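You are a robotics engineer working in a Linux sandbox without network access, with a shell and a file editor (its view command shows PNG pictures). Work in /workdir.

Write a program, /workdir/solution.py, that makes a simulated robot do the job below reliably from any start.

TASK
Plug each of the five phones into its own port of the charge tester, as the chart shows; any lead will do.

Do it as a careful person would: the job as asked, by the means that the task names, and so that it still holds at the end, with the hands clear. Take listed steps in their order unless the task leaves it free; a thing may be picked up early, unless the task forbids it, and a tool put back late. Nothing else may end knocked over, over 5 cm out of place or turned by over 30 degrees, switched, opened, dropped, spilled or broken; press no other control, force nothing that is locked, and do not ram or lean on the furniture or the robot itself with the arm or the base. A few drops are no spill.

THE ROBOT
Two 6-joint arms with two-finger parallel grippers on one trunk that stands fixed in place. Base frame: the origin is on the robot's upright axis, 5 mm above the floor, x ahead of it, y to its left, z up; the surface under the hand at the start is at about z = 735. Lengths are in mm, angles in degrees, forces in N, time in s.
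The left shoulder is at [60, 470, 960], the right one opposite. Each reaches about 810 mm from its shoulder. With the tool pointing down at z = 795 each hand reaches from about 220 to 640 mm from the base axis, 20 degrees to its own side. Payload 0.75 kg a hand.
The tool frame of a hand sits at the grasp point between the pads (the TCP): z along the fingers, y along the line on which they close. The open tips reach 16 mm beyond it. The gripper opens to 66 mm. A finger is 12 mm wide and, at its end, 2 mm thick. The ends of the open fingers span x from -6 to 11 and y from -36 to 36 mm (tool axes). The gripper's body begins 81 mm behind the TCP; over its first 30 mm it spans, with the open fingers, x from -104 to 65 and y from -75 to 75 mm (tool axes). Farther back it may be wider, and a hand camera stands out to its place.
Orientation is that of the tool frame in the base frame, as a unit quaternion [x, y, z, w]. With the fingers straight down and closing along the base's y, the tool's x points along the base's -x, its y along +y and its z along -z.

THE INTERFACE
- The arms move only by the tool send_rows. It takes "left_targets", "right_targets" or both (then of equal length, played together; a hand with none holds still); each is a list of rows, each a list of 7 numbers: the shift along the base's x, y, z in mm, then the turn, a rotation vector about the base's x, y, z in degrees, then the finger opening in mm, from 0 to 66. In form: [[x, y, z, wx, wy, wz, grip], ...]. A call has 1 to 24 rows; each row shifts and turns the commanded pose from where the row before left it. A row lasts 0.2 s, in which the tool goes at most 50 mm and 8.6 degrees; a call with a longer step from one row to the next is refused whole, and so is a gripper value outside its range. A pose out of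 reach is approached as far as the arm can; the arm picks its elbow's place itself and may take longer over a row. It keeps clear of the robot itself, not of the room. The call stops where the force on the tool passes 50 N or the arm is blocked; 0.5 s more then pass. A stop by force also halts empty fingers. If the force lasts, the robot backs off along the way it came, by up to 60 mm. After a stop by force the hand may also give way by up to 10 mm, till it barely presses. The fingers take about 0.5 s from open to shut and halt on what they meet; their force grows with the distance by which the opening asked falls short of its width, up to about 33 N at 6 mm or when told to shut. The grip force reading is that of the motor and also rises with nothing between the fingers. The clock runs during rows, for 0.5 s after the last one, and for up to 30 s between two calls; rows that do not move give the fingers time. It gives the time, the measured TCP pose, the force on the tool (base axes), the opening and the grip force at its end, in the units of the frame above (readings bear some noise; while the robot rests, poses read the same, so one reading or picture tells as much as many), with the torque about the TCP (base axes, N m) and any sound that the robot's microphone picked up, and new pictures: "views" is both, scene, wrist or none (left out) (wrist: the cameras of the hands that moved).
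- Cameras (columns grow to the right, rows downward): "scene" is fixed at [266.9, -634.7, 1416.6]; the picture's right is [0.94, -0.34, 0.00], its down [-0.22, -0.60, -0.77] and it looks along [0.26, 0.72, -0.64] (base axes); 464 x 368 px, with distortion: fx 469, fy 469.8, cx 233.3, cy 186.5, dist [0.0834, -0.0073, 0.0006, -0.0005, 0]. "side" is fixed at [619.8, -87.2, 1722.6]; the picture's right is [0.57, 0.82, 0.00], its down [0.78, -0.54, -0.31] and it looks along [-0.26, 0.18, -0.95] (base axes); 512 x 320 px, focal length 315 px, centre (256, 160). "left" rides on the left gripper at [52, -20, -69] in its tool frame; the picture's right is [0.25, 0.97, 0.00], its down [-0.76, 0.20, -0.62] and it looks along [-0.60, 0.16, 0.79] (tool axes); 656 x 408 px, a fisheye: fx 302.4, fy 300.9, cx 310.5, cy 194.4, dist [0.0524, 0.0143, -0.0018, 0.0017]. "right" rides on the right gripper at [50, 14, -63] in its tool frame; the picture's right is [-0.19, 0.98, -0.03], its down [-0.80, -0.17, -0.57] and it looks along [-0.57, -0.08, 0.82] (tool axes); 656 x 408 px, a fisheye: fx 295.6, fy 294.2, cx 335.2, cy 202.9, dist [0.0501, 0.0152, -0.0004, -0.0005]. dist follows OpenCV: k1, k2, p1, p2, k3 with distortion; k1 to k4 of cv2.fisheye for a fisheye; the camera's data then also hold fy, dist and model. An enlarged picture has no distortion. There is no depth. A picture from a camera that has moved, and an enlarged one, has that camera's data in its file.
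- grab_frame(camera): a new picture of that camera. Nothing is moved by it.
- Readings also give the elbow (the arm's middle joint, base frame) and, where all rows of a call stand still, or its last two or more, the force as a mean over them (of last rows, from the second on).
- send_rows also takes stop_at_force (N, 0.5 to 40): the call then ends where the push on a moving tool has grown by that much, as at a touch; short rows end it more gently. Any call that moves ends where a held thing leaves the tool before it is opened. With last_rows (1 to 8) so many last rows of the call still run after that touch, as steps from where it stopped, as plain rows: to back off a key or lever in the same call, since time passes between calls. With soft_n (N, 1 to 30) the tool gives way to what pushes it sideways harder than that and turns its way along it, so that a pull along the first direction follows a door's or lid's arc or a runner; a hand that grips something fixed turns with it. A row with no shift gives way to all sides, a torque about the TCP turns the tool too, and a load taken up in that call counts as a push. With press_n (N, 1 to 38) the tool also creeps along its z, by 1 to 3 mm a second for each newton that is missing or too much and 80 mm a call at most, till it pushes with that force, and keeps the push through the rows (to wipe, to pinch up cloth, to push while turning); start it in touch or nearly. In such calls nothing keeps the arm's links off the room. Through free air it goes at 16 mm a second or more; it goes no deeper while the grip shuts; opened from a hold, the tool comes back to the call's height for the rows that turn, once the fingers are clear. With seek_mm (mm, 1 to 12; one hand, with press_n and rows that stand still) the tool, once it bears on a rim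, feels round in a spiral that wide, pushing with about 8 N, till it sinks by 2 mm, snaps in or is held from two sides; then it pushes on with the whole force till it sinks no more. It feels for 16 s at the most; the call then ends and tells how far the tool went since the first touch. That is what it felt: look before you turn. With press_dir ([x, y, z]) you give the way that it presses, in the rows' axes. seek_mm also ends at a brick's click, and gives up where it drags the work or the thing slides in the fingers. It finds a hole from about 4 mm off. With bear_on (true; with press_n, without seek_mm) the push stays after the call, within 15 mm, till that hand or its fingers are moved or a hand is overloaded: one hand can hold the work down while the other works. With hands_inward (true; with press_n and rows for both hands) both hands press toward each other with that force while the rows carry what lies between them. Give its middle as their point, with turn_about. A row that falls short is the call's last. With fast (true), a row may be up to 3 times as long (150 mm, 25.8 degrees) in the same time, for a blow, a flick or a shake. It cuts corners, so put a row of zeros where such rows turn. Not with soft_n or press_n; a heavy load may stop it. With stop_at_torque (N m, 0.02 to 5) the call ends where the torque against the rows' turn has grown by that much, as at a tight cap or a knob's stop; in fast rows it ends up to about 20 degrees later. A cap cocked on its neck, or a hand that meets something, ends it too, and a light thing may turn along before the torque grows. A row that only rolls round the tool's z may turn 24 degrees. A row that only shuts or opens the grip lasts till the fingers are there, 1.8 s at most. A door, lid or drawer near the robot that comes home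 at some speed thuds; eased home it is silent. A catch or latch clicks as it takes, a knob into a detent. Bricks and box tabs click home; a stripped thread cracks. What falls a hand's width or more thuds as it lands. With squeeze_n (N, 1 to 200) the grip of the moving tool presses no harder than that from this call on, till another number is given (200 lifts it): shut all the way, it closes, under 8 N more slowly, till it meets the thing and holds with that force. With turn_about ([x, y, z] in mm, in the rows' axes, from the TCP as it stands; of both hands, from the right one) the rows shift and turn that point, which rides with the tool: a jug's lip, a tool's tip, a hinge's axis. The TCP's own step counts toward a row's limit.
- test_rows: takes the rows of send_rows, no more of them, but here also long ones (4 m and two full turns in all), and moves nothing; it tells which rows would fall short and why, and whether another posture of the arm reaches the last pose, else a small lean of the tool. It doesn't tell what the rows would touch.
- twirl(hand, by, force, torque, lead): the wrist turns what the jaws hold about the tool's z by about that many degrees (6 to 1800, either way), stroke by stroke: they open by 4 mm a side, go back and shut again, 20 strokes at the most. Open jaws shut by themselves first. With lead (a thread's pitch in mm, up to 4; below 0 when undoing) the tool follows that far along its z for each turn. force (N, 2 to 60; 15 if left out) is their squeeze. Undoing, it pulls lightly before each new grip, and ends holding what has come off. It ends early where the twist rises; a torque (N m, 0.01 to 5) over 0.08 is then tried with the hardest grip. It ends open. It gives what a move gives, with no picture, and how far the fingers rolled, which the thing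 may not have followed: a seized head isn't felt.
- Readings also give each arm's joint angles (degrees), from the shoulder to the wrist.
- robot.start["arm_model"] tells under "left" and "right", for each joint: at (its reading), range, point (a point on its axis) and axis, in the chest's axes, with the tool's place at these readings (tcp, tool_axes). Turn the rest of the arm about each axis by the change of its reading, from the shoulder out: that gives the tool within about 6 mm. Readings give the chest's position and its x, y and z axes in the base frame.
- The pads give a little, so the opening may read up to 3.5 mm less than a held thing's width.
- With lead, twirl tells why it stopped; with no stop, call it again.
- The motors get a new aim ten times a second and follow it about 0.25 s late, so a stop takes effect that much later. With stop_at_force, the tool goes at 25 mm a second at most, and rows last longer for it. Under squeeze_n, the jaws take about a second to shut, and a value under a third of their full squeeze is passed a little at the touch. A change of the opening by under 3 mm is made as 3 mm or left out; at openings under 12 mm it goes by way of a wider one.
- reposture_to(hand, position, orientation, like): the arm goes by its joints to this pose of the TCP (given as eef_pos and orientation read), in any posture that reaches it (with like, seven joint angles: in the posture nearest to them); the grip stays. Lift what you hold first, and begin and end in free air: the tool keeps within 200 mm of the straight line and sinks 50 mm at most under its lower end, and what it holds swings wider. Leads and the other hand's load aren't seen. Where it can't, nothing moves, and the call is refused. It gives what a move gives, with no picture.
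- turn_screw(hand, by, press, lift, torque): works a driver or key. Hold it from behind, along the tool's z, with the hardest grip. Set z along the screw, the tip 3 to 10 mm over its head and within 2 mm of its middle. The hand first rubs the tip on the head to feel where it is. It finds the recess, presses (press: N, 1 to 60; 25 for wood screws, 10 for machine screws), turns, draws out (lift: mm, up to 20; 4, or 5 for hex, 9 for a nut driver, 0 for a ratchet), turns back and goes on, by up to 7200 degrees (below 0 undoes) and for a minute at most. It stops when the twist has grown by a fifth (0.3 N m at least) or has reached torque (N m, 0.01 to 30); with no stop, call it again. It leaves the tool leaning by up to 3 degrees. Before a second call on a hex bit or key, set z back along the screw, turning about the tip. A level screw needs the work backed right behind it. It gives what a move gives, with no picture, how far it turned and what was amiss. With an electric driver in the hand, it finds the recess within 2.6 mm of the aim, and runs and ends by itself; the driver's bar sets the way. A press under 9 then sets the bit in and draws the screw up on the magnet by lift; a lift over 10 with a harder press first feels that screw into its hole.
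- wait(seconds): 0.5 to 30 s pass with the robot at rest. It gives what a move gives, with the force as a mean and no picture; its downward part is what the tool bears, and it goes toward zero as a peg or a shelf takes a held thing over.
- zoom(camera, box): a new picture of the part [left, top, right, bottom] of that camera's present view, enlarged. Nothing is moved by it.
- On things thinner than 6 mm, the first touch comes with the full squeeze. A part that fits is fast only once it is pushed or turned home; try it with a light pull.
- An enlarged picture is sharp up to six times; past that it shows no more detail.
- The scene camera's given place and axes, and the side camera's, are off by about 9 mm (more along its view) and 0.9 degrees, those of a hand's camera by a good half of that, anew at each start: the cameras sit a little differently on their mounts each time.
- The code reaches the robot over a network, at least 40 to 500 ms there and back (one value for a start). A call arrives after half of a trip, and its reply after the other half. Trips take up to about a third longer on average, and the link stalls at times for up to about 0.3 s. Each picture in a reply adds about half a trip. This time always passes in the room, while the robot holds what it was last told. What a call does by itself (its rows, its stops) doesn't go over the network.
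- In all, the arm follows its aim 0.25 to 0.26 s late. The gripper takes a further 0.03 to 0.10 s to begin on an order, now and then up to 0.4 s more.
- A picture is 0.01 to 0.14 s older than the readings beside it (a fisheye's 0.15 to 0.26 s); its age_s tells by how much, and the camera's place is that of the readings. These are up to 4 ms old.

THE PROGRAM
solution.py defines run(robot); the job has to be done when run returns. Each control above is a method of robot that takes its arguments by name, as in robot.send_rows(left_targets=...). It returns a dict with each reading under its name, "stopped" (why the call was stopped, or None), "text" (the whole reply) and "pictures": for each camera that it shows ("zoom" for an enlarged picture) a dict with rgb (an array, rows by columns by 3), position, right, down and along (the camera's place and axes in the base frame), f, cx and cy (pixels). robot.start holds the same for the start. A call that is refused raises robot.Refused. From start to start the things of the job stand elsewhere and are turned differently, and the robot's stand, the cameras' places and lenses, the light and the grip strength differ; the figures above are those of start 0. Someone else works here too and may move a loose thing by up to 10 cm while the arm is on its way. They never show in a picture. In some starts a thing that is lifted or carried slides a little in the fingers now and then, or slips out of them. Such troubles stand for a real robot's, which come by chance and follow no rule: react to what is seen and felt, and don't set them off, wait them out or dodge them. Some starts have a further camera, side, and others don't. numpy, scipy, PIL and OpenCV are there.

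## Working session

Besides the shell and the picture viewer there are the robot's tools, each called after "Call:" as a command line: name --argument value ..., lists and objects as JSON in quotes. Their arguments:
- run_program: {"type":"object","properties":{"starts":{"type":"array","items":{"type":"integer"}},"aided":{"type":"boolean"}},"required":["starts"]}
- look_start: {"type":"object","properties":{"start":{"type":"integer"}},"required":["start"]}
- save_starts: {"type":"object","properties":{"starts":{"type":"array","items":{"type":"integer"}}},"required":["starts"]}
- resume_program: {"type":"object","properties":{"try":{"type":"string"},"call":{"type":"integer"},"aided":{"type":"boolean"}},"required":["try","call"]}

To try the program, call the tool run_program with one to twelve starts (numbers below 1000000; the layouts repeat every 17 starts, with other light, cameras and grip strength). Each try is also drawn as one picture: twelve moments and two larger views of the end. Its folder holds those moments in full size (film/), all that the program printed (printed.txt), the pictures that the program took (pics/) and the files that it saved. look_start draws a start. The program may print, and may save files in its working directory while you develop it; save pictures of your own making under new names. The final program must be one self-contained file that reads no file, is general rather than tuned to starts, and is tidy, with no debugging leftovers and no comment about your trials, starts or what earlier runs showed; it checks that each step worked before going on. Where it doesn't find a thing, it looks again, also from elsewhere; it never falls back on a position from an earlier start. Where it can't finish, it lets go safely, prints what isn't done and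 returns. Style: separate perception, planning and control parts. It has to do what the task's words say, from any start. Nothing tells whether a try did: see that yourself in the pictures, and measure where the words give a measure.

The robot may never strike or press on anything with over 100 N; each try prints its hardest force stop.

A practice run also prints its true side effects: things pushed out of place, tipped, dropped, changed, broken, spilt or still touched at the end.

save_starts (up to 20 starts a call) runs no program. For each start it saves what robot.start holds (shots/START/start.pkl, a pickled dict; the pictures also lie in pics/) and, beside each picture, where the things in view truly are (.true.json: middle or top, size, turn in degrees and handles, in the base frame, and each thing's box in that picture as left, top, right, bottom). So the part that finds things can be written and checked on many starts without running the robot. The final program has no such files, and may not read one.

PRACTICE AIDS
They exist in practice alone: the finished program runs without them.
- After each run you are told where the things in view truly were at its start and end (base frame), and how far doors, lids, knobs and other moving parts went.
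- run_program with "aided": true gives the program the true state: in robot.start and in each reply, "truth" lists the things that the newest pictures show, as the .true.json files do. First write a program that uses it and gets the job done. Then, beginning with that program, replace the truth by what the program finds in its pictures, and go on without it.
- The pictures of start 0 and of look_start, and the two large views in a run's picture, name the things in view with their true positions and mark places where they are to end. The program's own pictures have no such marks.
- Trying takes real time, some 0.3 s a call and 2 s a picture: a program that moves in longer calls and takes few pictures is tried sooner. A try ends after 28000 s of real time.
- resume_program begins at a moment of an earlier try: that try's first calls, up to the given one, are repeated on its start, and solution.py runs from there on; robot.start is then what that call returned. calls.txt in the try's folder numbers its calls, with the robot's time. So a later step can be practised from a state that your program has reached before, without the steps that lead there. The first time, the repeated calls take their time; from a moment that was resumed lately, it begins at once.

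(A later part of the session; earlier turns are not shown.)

```bash
cd /workdir && ls -R runs/002_start0 | head -80; cat runs/002_start0/printed.txt | cut -c1-1500; cat runs/002_start0/calls.txt | head -20
```

```text
runs/002_start0:
calls.txt
film
film.png
pics
printed.txt
solution.py

runs/002_start0/film:
00_0s.png
01_5s.png
02_11s.png
03_11s.png
04_17s.png
05_22s.png
06_28s.png
07_33s.png
08_39s.png
09_39s.png
10_40s.png
11_40s.png

runs/002_start0/pics:
000_left.json
000_left.png
000_right.json
000_right.png
000_scene.json
000_scene.png
000_side.json
000_side.png
002_right.json
002_right.png
003_zoom.json
003_zoom.png
004_right.json
004_right.png
006_zoom.json
006_zoom.png
007_zoom.json
007_zoom.png
008_zoom.json
008_zoom.png
050_right.json
050_right.png
051_zoom.json
051_zoom.png
052_right.json
052_right.png
054_zoom.json
054_zoom.png
055_right.json
055_right.png
055_scene.json
055_scene.png
056_zoom.json
056_zoom.png
dict_keys(['stopped', 'text', 't', 'left_eef_pos', 'left_orientation', 'left_contact_force', 'left_wrist_torque', 'left_gripper_width', 'left_grasp_force', 'left_joint angles', 'left_elbow', 'right_eef_pos', 'right_orientation', 'right_contact_force', 'right_wrist_torque', 'right_gripper_width', 'right_grasp_force', 'right_joint angles', 'right_elbow', 'chest position', 'chest axes', 'truth', 'pictures', 'arm_model'])
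['Refused', 'start']
goto [330, 330, 1000]
  sum [-40.  138.5 -29.2  -0.6  -0.8   0.2] -> [330.8, 328.1, 1002.4] [0.23 0.46 0.  ] F [5.6, -2.6, 2.4] None t 1.7 real 0.83
goto [450, 20, 830]
  sum [ 110.9  115.3 -182.7    0.8   -0.5   -0.2] -> [428.5, 0.9, 856.9] [ 0.   -0.11  0.11] F [-2.3, -3.0, 0.7] None t 4.1 real 1.99
t: 4.1
left_eef_pos: [330.7, 329.2, 1001.9]
left_orientation: [0.0, 1.0, 0.0, -0.004]
left_contact_force: [4.9, -2.7, 3.0]
left_wrist_torque: [0.14, 0.13, -0.01]
left_gripper_width: 65.9
left_grasp_force: 0.1
left_joint angles: [27.4, -8.7, 0.0, 111.0, 0.3, 78.1, 27.3]
left_elbow: [72.1, 464.0, 1265.7]
right_eef_pos: [428.5, 0.9, 856.9]
right_orientation: [-0.001, 1.0, 0.0, 0.001]
right_contact_force: [-2.3, -3.0, 0.7]
right_wrist_torque: [0.09, -0.14, 0.0]
right_gripper_width: 65.9
right_grasp_force: 0.0
right_joint angles: [52.0, 68.2, 0.0, 14.0, -0.1, 97.7, 51.9]
right_elbow: [245.1, -233.0, 1016.1]
right hand out of reach, approached as far as the arm can: row 8 (row 8: joint 2 at its end (1 is at the shoulder); short by 10.0 mm and 0.0 degrees)
right joints allow a turn about the tool's z of: [120.0, -220.0]
chest position: [0.2, 0.2, 960.1]
chest axes: [[1.0, 0.0, 0.0], [0.0, 1.0, 0.0], [0.0, 0.0, 1.0]]
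dict_keys(['stopped', 'text', 't', 'left_eef_pos', 'left_orientation', 'left_contact_force', 'left_wrist_torque', 'left_gripper_width', 'left_grasp_force', 'left_joint angles', 'left_elbow', 'right_eef_pos', 'right_orientation', 'right_contact_force', 'right_wrist_torque', 'right_gripper_width', 'right_grasp_force', 'right_joint angles', 'right_elbow', 'right hand out of reach, approached as far as the arm can', "right joints allow a turn about the tool's z of", 'chest position', 'chest axes', 'truth', 'pictures'])
[{'name': 'white charging lead', 'centre': [319.0, 278.0, 737.0], 'corners': [[437.0, 303.0, 739.0], [225.0, 300.0, 737.0], [224.0, 274.0, 737.0], [421.0, 236.0, 739.0]], 'top_z': 739.0}, {'name': 'wide lead plug', 'centre': [456.0, 302.0, 739.0], 'size': [16.0, 9.0, 41.0], 'yaw': -94.0, 'tilt': 90, 'foot_top_z': [735.0, 744.0]}, {'name': 'slim lead plug', 'centre': [438.0, 236.0, 739.0], 'size': [12.0, 8.0, 36.0], 'yaw': -87.0, 'tilt': 90, 'foot_top_z': [735.0, 743.0]}, {'name': 'blue charging lead', 'centre': [314.0, 186.0, 737.0], 'corners': [[432.0, 157.0, 739.0], [243.0, 245.0, 737.0], [225.0, 212.0, 737.0], [402.0, 136.0, 739.0]], 'top_z': 739.0}, {'name': 'wide lead plug', 'centre': [450.0, 151.0, 739.0], 'size': [16.0, 9.0, 41.0], 'yaw': -108.0, 'tilt': 90, 'foot_top_z': [735.0, 744.0]}, {'name': 'slim lead plug', 'centre': [419.0, 131.0, 739.0], 'size': [12.0, 8.0, 36.0], 'yaw': -105.0, 'tilt': 90, 'foot_top_z': [735.0, 743.0]}, {'name': 'black charging lead', 'centre': [287.0, 105.0, 737.0], 'corners': [[404.0, 62.0, 739.0], [226.0, 176.0, 737.0], [208.0, 151.0, 737.0], [341.0, 23.0, 739.0]], 'top_z': 739.0}, {'name': 'wide lead plug', 'centre': [417.0, 48.0, 739.0], 'size': [16.0, 9.0, 41.0], 'yaw': -138.0, 'tilt': 90, 'foot_top_z': [735.0, 744.0]},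 {'name': 'slim lead plug', 'centre': [363.0, 27.0, 739.0], 'size': [12.0, 8.0, 36.0], 'yaw': -78.0, 'tilt': 90, 'foot_top_z': [735.0, 743.0]}, {'name': 'teal charging lead', 'centre': [319.0, -62.0, 737.0], 'corners': [
3.00 times; it has an f, cx and cy of its own {'position': array([378.3,  16.4, 918.9]), 'right': array([0.1883, 0.9816, 0.032 ]), 'down': array([ 0.801 , -0.1723,  0.5734]), 'along': array([ 0.5683, -0.0824, -0.8186]), 'f': 886.7, 'cx': 353.2, 'cy': 233.7, 'age_s': 0.174, 'rgb': (656, 656, 3)} dict_keys(['stopped', 'text', '3.00 times; it has an f, cx and cy of its own', 'truth', 'pictures'])
goto [470, 20, 795]
  sum [ 41.5  19.1 -61.9   0.    0.1  -0.1] -> [429.4, 0.5, 853.4] [0.   0.11 0.11] F [-2.3, -1.7, 1.0] None t 5.2 real 0.91
{'position': array([379.3,  16. , 916.7]), 'right': array([0.1886, 0.9815, 0.0325]), 'down': array([ 0.801 , -0.1729,  0.5731]), 'along': array([ 0.5682, -0.0819, -0.8188]), 'f': 1681.9, 'cx': 328.9, 'cy': -93.4, 'age_s': 0.203, 'rgb': (656, 656, 3)}
{'position': array([379.3,  16. , 916.7]), 'right': array([0.1886, 0.9815, 0.0325]), 'down': array([ 0.801 , -0.1729,  0.5731]), 'along': array([ 0.5682, -0.0819, -0.8188]), 'f': 152.9, 'cx': 327.8, 'cy': 327.8, 'age_s': 0.2, 'rgb': (656, 656, 3)}
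  sum [0 0 0 0 0 0] -> [429.5, 0.6, 853.8] [0.   0.11 0.11] F [-1.7, -1.2, 1.8] None t 6.4 real 0.39
      [51.8, 69.3, 0.0, 12.5, 0.1, 98.3, 51.7]
  sum [0 1 0 0 0 0] -> [429.5, 0.6, 853.8] [0.   0.11 0.11] F [-0.9, -1.1, 0.8] None t 7.3 real 0.38
      [51.8, 69.3, 0.0, 12.4, 0.1, 98.3, 51.7]
  sum [0 1 0 0 0 0] -> [429.7, 0.9, 853.8] [0.11 0.   0.11] F [-1.1, -0.5, 1.3] None t 8.5 real 0.57
      [51.8, 69.4, 0.0, 12.1, 0.1, 98.4, 51.7]
  sum [0 1 0 0 0 0] -> [429.7, 0.9, 853.8] [0.11 0.   0.11] F [-1.3, -1.4, 1.3] None t 9.3 real 0.38
      [51.8, 69.4, 0.0, 12.1, 0.1, 98.4, 51.7]
  sum [0 1 0 0 0 0] -> [429.7, 0.9, 853.8] [0.11 0.   0.11] F [-1.1, -0.1, 1.4] None t 10.1 real 0.37
      [51.8, 69.4, 0.0, 12.1, 0.1, 98.4, 51.7]
  sum [0 1 0 0 0 0] -> [429.7, 0.8, 853.0] [0.   0.11 0.11] F [-1.5, -0.8, 1.3] None t 10.9 real 0.38
      [51.8, 69.4, 0.0, 12.3, 0.1, 98.3, 51.7]
  sum [ 0 -1  0  0  0  0] -> [429.7, 0.8, 853.2] [0.   0.11 0.11] F [-0.2, -0.5, 1.4] None t 11.7 real 0.53
      [51.8, 69.6, 0.0, 11.9, 0.1, 98.5, 51.7]
  sum [ 0 -1  0  0  0  0] -> [429.7, 0.8, 853.2] [0.   0.11 0.11] F [-0.2, -0.6, 1.9] None t 12.5 real 0.38
      [51.8, 69.6, 0.0, 11.9, 0.1, 98.5, 51.7]
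  sum [ 0 -1  0  0  0  0] -> [429.7, 0.8, 853.2] [0.   0.11 0.11] F [0.4, -1.5, 1.7] None t 13.3 real 0.38
      [51.8, 69.6, 0.0, 11.9, 0.1, 98.5, 51.7]
  sum [ 0 -1  0  0  0  0] -> [426.7, -3.7, 834.0] [-1.72  1.49  0.11] F [3.6, 4.4, -2.8] None t 14.2 real 0.44
      [51.8, 69.6, 0.0, 15.6, 0.1, 97.1, 51.7]
  sum [ 0 -1  0  0  0  0] -> [426.9, -3.6, 836.3] [-1.26  1.15  0.11] F [6.7, 9.6, -3.1] None t 15.0 real 0.39
      [51.8, 67.5, 0.0, 19.4, 0.1, 94.8, 51.7]
  sum [ 0 -1  0  0  0  0] -> [426.2, -4.3, 835.8] [-1.26  1.15  0.11] F [8.3, 11.1, -2.2] None t 15.8 real 0.39
      [51.8, 66.5, 0.0, 21.4, 0.1, 93.8, 51.7]
  sum [0 0 1 0 0 0] -> [426.8, -5.2, 836.6] [-1.26  1.26  0.11] F [1.3, 2.1, -3.3] None t 16.6 real 0.38
      [51.7, 66.2, 0.0, 21.9, 0.1, 93.7, 51.6]
  sum [0 0 1 0 0 0] -> [426.6, -5.4, 836.6] [-1.37  1.26  0.11] F [3.8, 4.2, -4.1] None t 17.4 real 0.51
      [51.7, 66.2, 0.0, 22.0, 0.1, 93.7, 51.6]
  sum [0 0 1 0 0 0] -> [426.4, -5.7, 836.6] [-1.49  1.26  0.11] F [3.0, 3.7, -2.5] None t 18.3 real 0.36
      [51.7, 66.2, 0.0, 22.0, 0.1, 93.8, 51.6]
  sum [0 0 1 0 0 0] -> [427.0, -4.8, 841.2] [-1.26  1.15  0.11] F [-0.3, -0.8, -2.9] None t 19.1 real 0.36
      [51.7, 66.4, 0.0, 20.6, 0.1, 94.6, 51.6]
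  sum [0 0 1 0 0 0] -> [427.3, -4.5, 843.3] [-1.03  1.03  0.11] F [7.9, 10.0, -2.0] None t 19.9 real 0.36
      [51.7, 66.3, 0.0, 20.4, 0.1, 94.8, 51.6]
  sum [0 0 2 0 0 0] -> [428.0, -5.4, 845.7] [-1.15  1.03  0.  ] F [-0.3, -1.2, -2.4] None t 20.7 real 0.38
      [51.6, 66.6, 0.0, 19.3, 0.1, 95.6, 51.5]
  sum [0 0 2 0 0 0] -> [429.1, -3.6, 854.8] [-0.57  0.57  0.11] F [-2.7, -1.9, -1.6] None t 21.5 real 0.41
      [51.6, 66.9, 0.0, 17.0, 0.1, 96.9, 51.5]
  sum [0 0 2 0 0 0] -> [430.0, -2.7, 863.9] [0.   0.11 0.11] F [-3.8, -4.3, 0.9] None t 22.3 real 0.39
      [51.6, 66.7, 0.0, 15.6, 0.1, 97.8, 51.5]
  sum [ 0  0 -1  0  0  0] -> [429.3, -3.5, 858.6] [-0.46  0.34  0.11] F [2.2, 1.6, -0.1] None t 23.1 real 0.56
      [51.6, 66.9, 0.0, 16.3, 0.1, 97.4, 51.5]
  sum [ 0  0 -1  0  0  0] -> [429.0, -4.1, 854.0] [-0.69  0.57  0.11] F [1.9, 2.4, -0.1] None t 23.9 real 0.42
      [51.6, 66.9, 0.0, 17.2, 0.1, 96.8, 51.5]
  sum [ 0  0 -1  0  0  0] -> [429.2, -3.8, 854.0] [-0.57  0.57  0.11] F [3.5, 3.9, 0.1] None t 24.7 real 0.42
      [51.6, 66.9, 0.0, 17.3, 0.1, 96.7, 51.5]
  sum [ 0  0 -2  0  0  0] -> [429.6, -3.2, 854.2] [-0.46  0.46  0.11] F [2.4, 3.3, -0.1] None t 25.6 real 0.43
      [51.6, 66.9, 0.0, 17.3, 0.1, 96.5, 51.5]
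  sum [ 0  0 -2  0  0  0] -> [429.2, -3.7, 849.2] [-0.69  0.57  0.11] F [-2.4, -3.8, -1.1] None t 26.3 real 0.41
      [51.6, 66.9, 0.0, 18.2, 0.1, 95.9, 51.5]
  sum [ 0  0 -2  0  0  0] -> [429.1, -3.5, 846.6] [-0.69  0.69  0.  ] F [5.4, 6.0, -0.6] None t 27.2 real 0.44
      [51.6, 66.6, 0.0, 19.3, 0.1, 95.1, 51.5]
  sum [1 0 0 0 0 0] -> [429.1, -3.5, 846.5] [-0.69  0.69  0.11] F [3.3, 4.2, 0.0] None t 28.0 real 0.43
      [51.6, 66.6, 0.0, 19.3, 0.1, 95.1, 51.5]
  sum [1 0 0 0 0 0] -> [430.5, -1.7, 854.9] [-0.11  0.11  0.11] F [-5.3, -4.3, 0.5] None t 28.8 real 0.56
      [51.6, 67.0, 0.0, 16.9, 0.1, 96.3, 51.5]
  sum [1 0 0 0 0 0] -> [431.6, -1.9, 855.9] [0.   0.11 0.11] F [-3.3, -4.5, 0.6] None t 29.7 real 0.47
      [51.5, 67.4, 0.0, 15.8, 0.1, 96.8, 51.4]
  sum [1 0 0 0 0 0] -> [432.2, -2.4, 855.7] [0.   0.11 0.11] F [-3.6, -4.1, 1.2] None t 30.5 real 0.44
      [51.5, 67.9, 0.0, 14.9, 0.1, 97.3, 51.4]
  sum [-1  0  0  0  0  0] -> [432.2, -2.4, 855.7] [0.   0.11 0.11] F [-2.7, -3.5, 0.3] None t 31.4 real 0.47
      [51.5, 67.9, 0.0, 14.9, 0.1, 97.3, 51.4]
  sum [-1  0  0  0  0  0] -> [431.5, -3.2, 849.3] [-0.46  0.46  0.  ] F [1.3, 3.3, -1.5] None t 32.2 real 0.41
      [51.5, 68.2, 0.0, 15.5, 0.1, 97.0, 51.4]
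  sum [-1  0  0  0  0  0] -> [429.5, -5.7, 837.5] [-1.26  1.15  0.  ] F [6.6, 8.4, -1.8] None t 33.2 real 0.5
      [51.5, 67.3, 0.0, 19.7, 0.1, 94.8, 51.4]
  sum [-1  0  0  0  0  0] -> [429.4, -6.0, 838.5] [-1.26  1.03  0.  ] F [7.9, 10.2, -3.1] None t 34.0 real 0.55
      [51.5, 66.8, 0.0, 20.5, 0.1, 94.4, 51.4]
  sum [-1  0  0  0  0  0] -> [428.9, -6.6, 838.2] [-1.26  1.15  0.  ] F [8.3, 10.8, -2.3] None t 34.8 real 0.41
      [51.5, 66.2, 0.0, 21.6, 0.1, 93.9, 51.4]
  sum [-1  0  0  0  0  0] -> [428.5, -7.2, 838.7] [-1.26  1.15  0.  ] F [9.5, 12.0, -1.4] None t 35.7 real 0.43
      [51.5, 65.5, 0.0, 22.8, 0.1, 93.4, 51.4]
goto [485, -110, 795]
  sum [  56.5 -102.8  -43.7    1.3   -1.1    0. ] -> [480.1, -109.3, 797.6] [ 0.34  0.11 -0.23] F [8.7, 7.9, -2.4] None t 37.3 real 1.4
goto [440, -175, 800]
  sum [-40.1 -65.7   2.4  -0.3  -0.1   0.2] -> [440.0, -174.7, 805.8] [ 0.69 -0.11  0.  ] F [6.4, 6.0, -2.9] None t 38.8 real 1.25
  sum [0 0 0 0 0 0] -> [439.8, -175.1, 805.8] [ 0.57 -0.11  0.34] F [5.1, 4.8, -3.8] None t 40.2 real 1.26
1 1.7 s send_rows
2 4.1 s send_rows
3 4.3 s zoom
4 5.2 s send_rows
5 5.3 s zoom
6 5.4 s zoom
7 5.6 s zoom
8 6.4 s send_rows
9 7.3 s send_rows
10 8.5 s send_rows
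11 9.3 s send_rows
12 10.1 s send_rows
13 10.9 s send_rows
14 11.7 s send_rows
15 12.5 s send_rows
16 13.3 s send_rows
17 14.2 s send_rows
18 15.0 s send_rows
19 15.8 s send_rows
20 16.6 s send_rows
```

View /workdir/runs/002_start0/film.png

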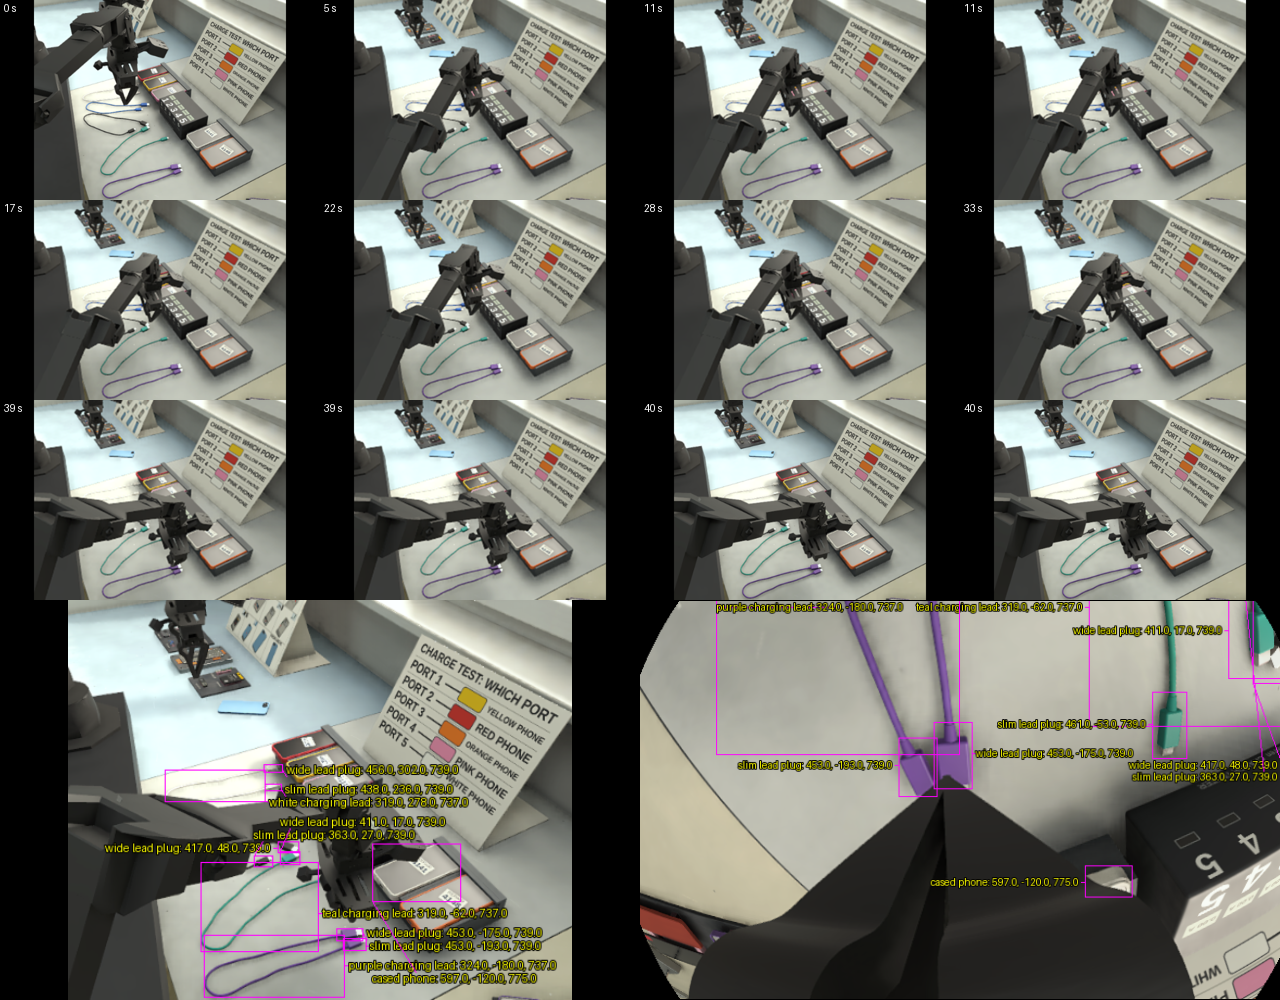

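```bash
cd /workdir && cat > tmp/mont.py <<'EOF'
import sys, cv2, numpy as np
def mont(files, out, cols=3, size=656):
    t=[]
    for f in files:
        im=cv2.imread(f) if isinstance(f,str) else f
        s=size/max(im.shape[:2]); im=cv2.resize(im,None,fx=s,fy=s,interpolation=cv2.INTER_AREA if s<1 else cv2.INTER_CUBIC)
        if isinstance(f,str): cv2.putText(im,'/'.join(f.split('/')[-3::2]),(4,14),0,0.45,(0,255,255),1)
        t.append(im)
    h=max(i.shape[0] for i in t); w=max(i.shape[1] for i in t)
    t=[cv2.copyMakeBorder(i,0,h-i.shape[0],0,w-i.shape[1],cv2.BORDER_CONSTANT) for i in t]
    while len(t)%cols: t.append(t[0]*0)
    cv2.imwrite(out,np.vstack([np.hstack(t[i:i+cols]) for i in range(0,len(t),cols)]))
if __name__=='__main__':
    mont(sys.argv[3:],'tmp/m.png',int(sys.argv[1]),int(sys.argv[2]))
EOF
P=runs/002_start0/pics; python3 tmp/mont.py 3 560 $P/003_zoom.png $P/006_zoom.png $P/007_zoom.png $P/008_zoom.png $P/051_zoom.png $P/054_zoom.png
python3 -c "
import pickle, numpy as np
from scipy.spatial.transform import Rotation as R
np.set_printoptions(precision=2,suppress=True,linewidth=200)
for s in range(17):
    d=pickle.load(open(f'shots/{s}/start.pkl','rb'))
    o=[]
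    for h in ('left','right'):
        p=d['pictures'][h]; T=R.from_quat(d[h+'_orientation']).as_matrix()
        o+= [T.T@(p['position']-d[h+'_eef_pos']), T.T@p['along']]
    m=d['arm_model']['left']
    print(s,*o, m['point'][1], d['chest position'])
"
```

```text
0 [ 52.89 -19.92 -69.07] [-0.6   0.16  0.78] [ 50.14  15.52 -62.82] [-0.57 -0.08  0.82] [60.0, 470.0, 0.0] [0.2, 0.2, 960.1]
1 [ 47.23 -19.69 -67.27] [-0.65  0.11  0.75] [ 51.65  16.5  -63.01] [-0.59 -0.22  0.78] [60.0, 470.0, 0.0] [-0.1, -0.2, 960.0]
2 [ 52.53 -18.62 -64.28] [-0.58  0.14  0.8 ] [ 50.37  19.4  -64.48] [-0.62 -0.1   0.78] [60.0, 470.0, 0.0] [0.0, 0.0, 960.0]
3 [ 52.22 -10.87 -63.49] [-0.63  0.21  0.75] [ 56.25  16.33 -68.82] [-0.65 -0.11  0.76] [60.0, 470.0, 0.0] [-0.1, 0.0, 960.0]
4 [ 45.33 -13.93 -65.49] [-0.6   0.14  0.79] [ 52.4   19.36 -68.23] [-0.64 -0.16  0.75] [60.0, 470.0, 0.0] [0.1, 0.1, 960.1]
5 [ 48.93  -7.41 -68.09] [-0.61  0.14  0.78] [ 52.41   9.38 -66.61] [-0.55 -0.07  0.83] [60.0, 470.0, 0.0] [-0.2, -0.1, 960.0]
6 [ 48.2  -13.38 -64.91] [-0.62  0.13  0.78] [ 51.29  10.81 -69.  ] [-0.6  -0.12  0.79] [60.0, 470.0, 0.0] [-0.0, 0.0, 960.0]
7 [ 45.86 -15.28 -63.39] [-0.62  0.23  0.75] [ 54.89  13.64 -67.58] [-0.56 -0.21  0.8 ] [60.0, 470.0, 0.0] [0.0, -0.0, 960.2]
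8 [ 50.85  -9.2  -68.59] [-0.59  0.1   0.8 ] [ 46.02  19.85 -67.9 ] [-0.53 -0.13  0.84] [60.0, 470.0, 0.0] [0.2, 0.0, 960.0]
9 [ 50.61 -19.92 -63.18] [-0.6   0.15  0.79] [ 50.86  20.43 -64.64] [-0.63 -0.11  0.77] [60.0, 470.0, 0.0] [-0.0, -0.1, 960.0]
10 [ 55.93 -16.57 -66.43] [-0.52  0.11  0.85] [ 55.11  21.56 -67.91] [-0.5  -0.17  0.85] [60.0, 470.0, 0.0] [-0.1, 0.1, 960.1]
11 [ 58.91 -16.25 -68.71] [-0.53  0.12  0.84] [ 46.19  15.15 -67.77] [-0.63 -0.17  0.76] [60.0, 470.0, 0.0] [-0.1, -0.0, 960.0]
12 [ 51.42 -13.44 -68.88] [-0.64  0.12  0.76] [ 48.18  12.29 -66.6 ] [-0.56 -0.1   0.83] [60.0, 470.0, 0.0] [0.1, 0.1, 960.0]
13 [ 50.55 -13.01 -64.48] [-0.57  0.18  0.8 ] [ 46.74  15.98 -63.09] [-0.62 -0.14  0.77] [60.0, 470.0, 0.0] [-0.1, -0.2, 960.0]
14 [ 49.89 -11.2  -66.34] [-0.58  0.12  0.81] [ 56.45  14.96 -68.  ] [-0.56 -0.12  0.82] [60.0, 470.0, 0.0] [0.0, 0.2, 960.0]
15 [ 47.37 -14.16 -66.15] [-0.52  0.14  0.84] [ 45.33  17.91 -66.65] [-0.53 -0.13  0.84] [60.0, 470.0, 0.0] [0.0, -0.2, 960.1]
16 [ 55.48 -13.4  -66.34] [-0.62  0.23  0.75] [ 45.22  19.5  -65.47] [-0.55 -0.21  0.81] [60.0, 470.0, 0.0] [-0.1, 0.0, 959.8]
```

View /workdir/tmp/m.png

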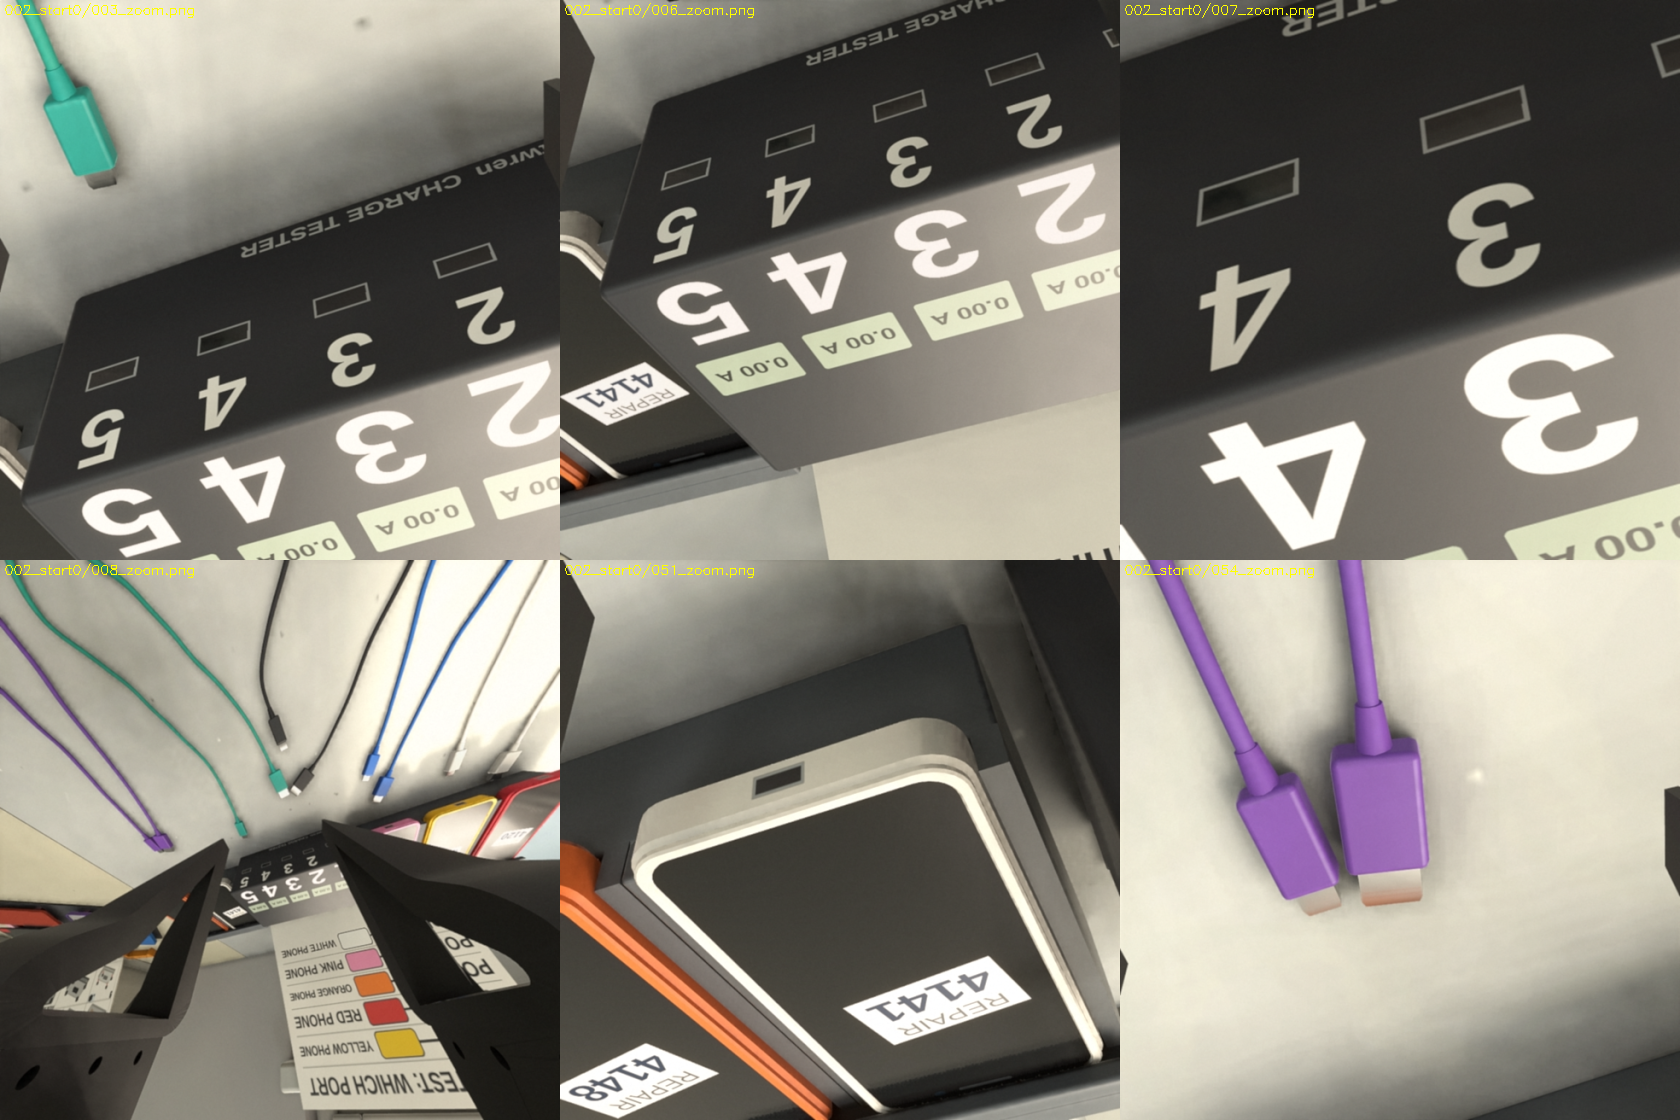

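```bash
cd /workdir && mkdir -p dev && cat > dev/base.py <<'EOF'
import numpy as np, time, pickle, cv2
from scipy.spatial.transform import Rotation as Rot
np.set_printoptions(precision=2, suppress=True, linewidth=200)
DOWN = np.array([[-1,0,0],[0,1,0],[0,0,-1.]])
def rv(v): return Rot.from_rotvec(np.asarray(v,float), degrees=True).as_matrix()
def lg(R): return Rot.from_matrix(R).as_rotvec(degrees=True)
def lean(yaw, tilt): return rv([0,0,yaw])@rv([0,-tilt,0])@DOWN
def project(pic, P):
    A=np.array([pic['right'],pic['down'],pic['along']]); X=(np.atleast_2d(P)-pic['position'])@A.T
    if pic.get('model')=='fisheye':
        r=np.hypot(X[:,0],X[:,1])+1e-9; th=np.arctan2(r,X[:,2]); k=pic['dist']
        td=th*(1+k[0]*th**2+k[1]*th**4+k[2]*th**6+k[3]*th**8)
        return np.c_[pic['cx']+pic['f']*td*X[:,0]/r, pic['cy']+pic['fy']*td*X[:,1]/r]
    return np.c_[pic['cx']+pic['f']*X[:,0]/X[:,2], pic['cy']+pic['f']*X[:,1]/X[:,2]]
class Hand:
    def __init__(s, robot, h, log):
        s.robot, s.h, s.r, s.log = robot, h, robot.start, log
        s.cp, s.cR = s.pose()
        pic = robot.start['pictures'].get(h) or robot.grab_frame(camera=h)['pictures'][h]
        s.cam = {k:v for k,v in pic.items() if k!='rgb'}
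        s.mp = s.cR.T@(pic['position']-s.cp); s.mA = np.array([pic['right'],pic['down'],pic['along']])@s.cR
    def pose(s):
        return np.array(s.r[s.h+'_eef_pos']), Rot.from_quat(s.r[s.h+'_orientation']).as_matrix()
    def send(s, rows, **k):
        rows=np.array(rows,float)
        s.r = r = s.robot.send_rows(**{s.h+'_targets': rows.tolist()}, **k)
        for x in rows: s.cp = s.cp+x[:3]; s.cR = rv(x[3:6])@s.cR
        p,R = s.pose(); h=s.h
        print('%6.1f'%r['t'], 'd', rows.sum(0)[:6], 'p', p, 'err', p-s.cp, lg(R@s.cR.T), 'q', np.delete(r[h+'_joint angles'],2), 'F', r[h+'_contact_force'], 'g', r[h+'_gripper_width'], r[h+'_grasp_force'], r['stopped'] or '', [l for l in r['text'].split('\n') if not l.startswith(('t:','left_','right_','chest')) and 'joints allow' not in l] or '')
        s.log.append(dict(kind='send',h=h,rows=rows,k=k,cp=s.cp.copy(),cR=s.cR.copy(),r={a:b for a,b in r.items()}))
        return r
    def goto(s, p, R, g, step=30, rest=0, **k):
        d = np.array(p)-s.cp; w = lg(R@s.cR.T)
        n = int(max(1, np.ceil(np.linalg.norm(d)/step), np.ceil(np.linalg.norm(w)/6)))
        return s.send([list(d/n)+list(w/n)+[g]]*n+[[0]*6+[g]]*rest, **k)
    def zoom(s, P=None, half=55, tool=None, tag=''):
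        p,R=s.pose(); A=s.mA@R.T
        if tool is not None: P=p+R@tool
        u,v=project(dict(s.cam,position=p+R@s.mp,right=A[0],down=A[1],along=A[2]),np.array(P,float))[0]
        u=int(np.clip(u,half,656-half)); v=int(np.clip(v,half,408-half))
        z=s.robot.zoom(camera=s.h, box=[u-half,v-half,u+half,v+half])
        s.log.append(dict(kind='zoom',h=s.h,tag=tag,pic=z['pictures']['zoom'],p=p,R=R,truth=z.get('truth'),q=s.r[s.h+'_joint angles'],box=[u-half,v-half,u+half,v+half]))
        return z
def near(truth, p, name='plug'):
    c=[t for t in truth if name in t['name']]
    return min(c,key=lambda t:np.linalg.norm(np.array(t['centre'])-p)) if c else None
EOF
cat > dev/e2.py <<'EOF'
def run(robot):
    log=[]
    L=Hand(robot,'left',log); H=Hand(robot,'right',log)
    L.goto([330,330,1000],DOWN,66)
    R=lean(8,35)
    H.goto([440,-53,880],R,66)
    H.goto([480,-53,790],R,40,rest=3,views='both')
    P=[515,-40,778]
    H.zoom(P,100)
    for i in range(3):
        H.send([[0]*6+[40]]*5); H.zoom(P,70)
    for ax,n,st in ((1,7,1),(1,12,-1),(2,8,2),(2,14,-2),(2,6,2),(0,6,1),(0,8,-1)):
        print('axis',ax,st)
        for i in range(n):
            d=[0]*6; d[ax]=st
            H.send([d+[40]]+[[0]*6+[40]]*2); H.zoom(P,70)
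    pickle.dump(log,open('log.pkl','wb'))
EOF
cat dev/base.py dev/e2.py > solution.py
```

```text
(no output)
```

Call:
run_program --starts '[0]' --aided true

```text
start 0: the program ran to its end; ended at 95 s after 132 calls; force stops 0; side effects: none; picture: runs/003_start0/film.png
truly, at the start (base frame, mm): white charging lead middle [319.0, 278.0, 737.0]; wide lead plug middle [456.0, 302.0, 739.0], turned -94.0 degrees; slim lead plug middle [438.0, 236.0, 739.0], turned -87.0 degrees; blue charging lead middle [314.0, 186.0, 737.0]; wide lead plug middle [450.0, 151.0, 739.0], turned -108.0 degrees; slim lead plug middle [419.0, 131.0, 739.0], turned -105.0 degrees; black charging lead middle [287.0, 105.0, 737.0]; wide lead plug middle [417.0, 48.0, 739.0], turned -138.0 degrees; slim lead plug middle [363.0, 27.0, 739.0], turned -78.0 degrees; teal charging lead middle [319.0, -62.0, 737.0]; wide lead plug middle [411.0, 17.0, 739.0], turned -76.0 degrees; slim lead plug middle [461.0, -53.0, 739.0], turned -90.0 degrees; purple charging lead middle [324.0, -180.0, 737.0]; wide lead plug middle [453.0, -175.0, 739.0], turned -100.0 degrees; slim lead plug middle [453.0, -193.0, 739.0], turned -86.0 degrees; cased phone middle [550.0, 232.0, 775.0], turned -82.0 degrees
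truly, at the end (base frame, mm): white charging lead middle [319.0, 278.0, 737.0]; wide lead plug middle [456.0, 302.0, 739.0], turned -94.0 degrees; slim lead plug middle [438.0, 236.0, 739.0], turned -87.0 degrees; blue charging lead middle [314.0, 186.0, 737.0]; wide lead plug middle [450.0, 151.0, 739.0], turned -108.0 degrees; slim lead plug middle [419.0, 131.0, 739.0], turned -105.0 degrees; black charging lead middle [287.0, 105.0, 737.0]; wide lead plug middle [417.0, 48.0, 739.0], turned -138.0 degrees; slim lead plug middle [363.0, 27.0, 739.0], turned -78.0 degrees; teal charging lead middle [319.0, -62.0, 737.0]; wide lead plug middle [411.0, 17.0, 739.0], turned -76.0 degrees; slim lead plug middle [461.0, -53.0, 739.0], turned -90.0 degrees; purple charging lead middle [324.0, -180.0, 737.0]; wide lead plug middle [453.0, -175.0, 739.0], turned -100.0 degrees; slim lead plug middle [453.0, -193.0, 739.0], turned -86.0 degrees; cased phone middle [597.0, -120.0, 775.0], turned -82.0 degrees
 -4.7 -12.7] [-0.76  0.88  0.69] q [ 52.2  46.1  81.2 -43.2  34.8  75.5] F [1.8, 2.0, -3.1] g 40.0 0.0  
axis 0 1
  77.0 d [1. 0. 0. 0. 0. 0.] p [474.7 -63.  777.3] err [ -6.3  -5.  -12.7] [-0.83  1.01  0.9 ] q [ 52.1  46.1  81.2 -43.   34.8  75.2] F [-0.9, -2.0, -2.2] g 40.0 0.0  
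  78.4 d [1. 0. 0. 0. 0. 0.] p [474.7 -63.  777.3] err [ -7.3  -5.  -12.7] [-0.83  1.01  0.9 ] q [ 52.1  46.1  81.2 -43.   34.8  75.2] F [-0.5, -0.4, -3.2] g 40.0 0.1  
  79.7 d [1. 0. 0. 0. 0. 0.] p [476.4 -63.1 778.6] err [ -6.6  -5.1 -11.4] [-0.68  0.88  0.83] q [ 52.   46.1  80.9 -42.7  34.9  74.8] F [-0.7, -1.1, -1.6] g 40.0 0.0  
  81.1 d [1. 0. 0. 0. 0. 0.] p [478.3 -61.6 780.4] err [-5.7 -3.6 -9.6] [-0.42  0.79  0.79] q [ 51.9  46.1  80.5 -42.5  34.9  74.5] F [-2.0, -2.6, -1.2] g 40.0 0.1  
  82.4 d [1. 0. 0. 0. 0. 0.] p [478.6 -62.  780.3] err [-6.4 -4.  -9.7] [-0.56  0.78  0.86] q [ 51.9  46.1  80.5 -42.5  34.9  74.4] F [-1.4, -2.8, -2.0] g 40.0 0.0  
  83.8 d [1. 0. 0. 0. 0. 0.] p [480.8 -61.3 782.7] err [-5.2 -3.3 -7.3] [-0.3   0.69  0.82] q [ 51.7  46.1  80.1 -42.3  35.   74.2] F [-1.0, -0.8, -0.8] g 40.0 0.0  
axis 0 -1
  85.1 d [-1.  0.  0.  0.  0.  0.] p [480.8 -61.3 782.7] err [-4.2 -3.3 -7.3] [-0.3   0.69  0.82] q [ 51.7  46.1  80.1 -42.4  35.   74.2] F [-0.2, -0.5, -1.1] g 40.0 0.1  
  86.4 d [-1.  0.  0.  0.  0.  0.] p [480.8 -61.4 782.7] err [-3.2 -3.4 -7.3] [-0.13  0.7   0.63] q [ 51.7  46.1  80.1 -42.4  34.9  74.4] F [3.9, 4.3, -1.9] g 40.0 0.1  
  87.8 d [-1.  0.  0.  0.  0.  0.] p [480.8 -61.7 782.4] err [-2.2 -3.7 -7.6] [-0.2   0.7   0.49] q [ 51.7  46.1  80.2 -42.4  34.9  74.6] F [3.7, 4.9, -2.4] g 40.0 0.1  
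  89.1 d [-1.  0.  0.  0.  0.  0.] p [480.  -62.3 781.3] err [-2.  -4.3 -8.7] [-0.32  0.8   0.46] q [ 51.7  46.1  80.4 -42.5  34.9  74.7] F [3.2, 5.4, -3.3] g 40.0 0.1  
  90.5 d [-1.  0.  0.  0.  0.  0.] p [478.9 -62.5 780.6] err [-2.1 -4.5 -9.4] [-0.31  0.69  0.46] q [ 51.8  46.1  80.5 -42.6  34.9  74.9] F [4.6, 5.3, -3.6] g 40.0 0.0  
  91.8 d [-1.  0.  0.  0.  0.  0.] p [477.6 -63.8 778.9] err [ -2.4  -5.8 -11.1] [-0.57  0.78  0.5 ] q [ 51.9  46.1  80.9 -42.8  34.9  75.1] F [4.5, 6.2, -4.8] g 40.0 0.1  
  93.2 d [-1.  0.  0.  0.  0.  0.] p [475.9 -64.3 777.4] err [ -3.1  -6.3 -12.6] [-0.73  1.02  0.57] q [ 52.   46.1  81.2 -43.   34.9  75.4] F [4.4, 6.5, -4.0] g 40.0 0.0  
  94.5 d [-1.  0.  0.  0.  0.  0.] p [474.4 -64.9 776.3] err [ -3.6  -6.9 -13.7] [-0.91  1.01  0.39] q [ 52.1  46.1  81.4 -43.1  34.9  75.7] F [6.6, 7.0, -4.9] g 40.0 0.0
```

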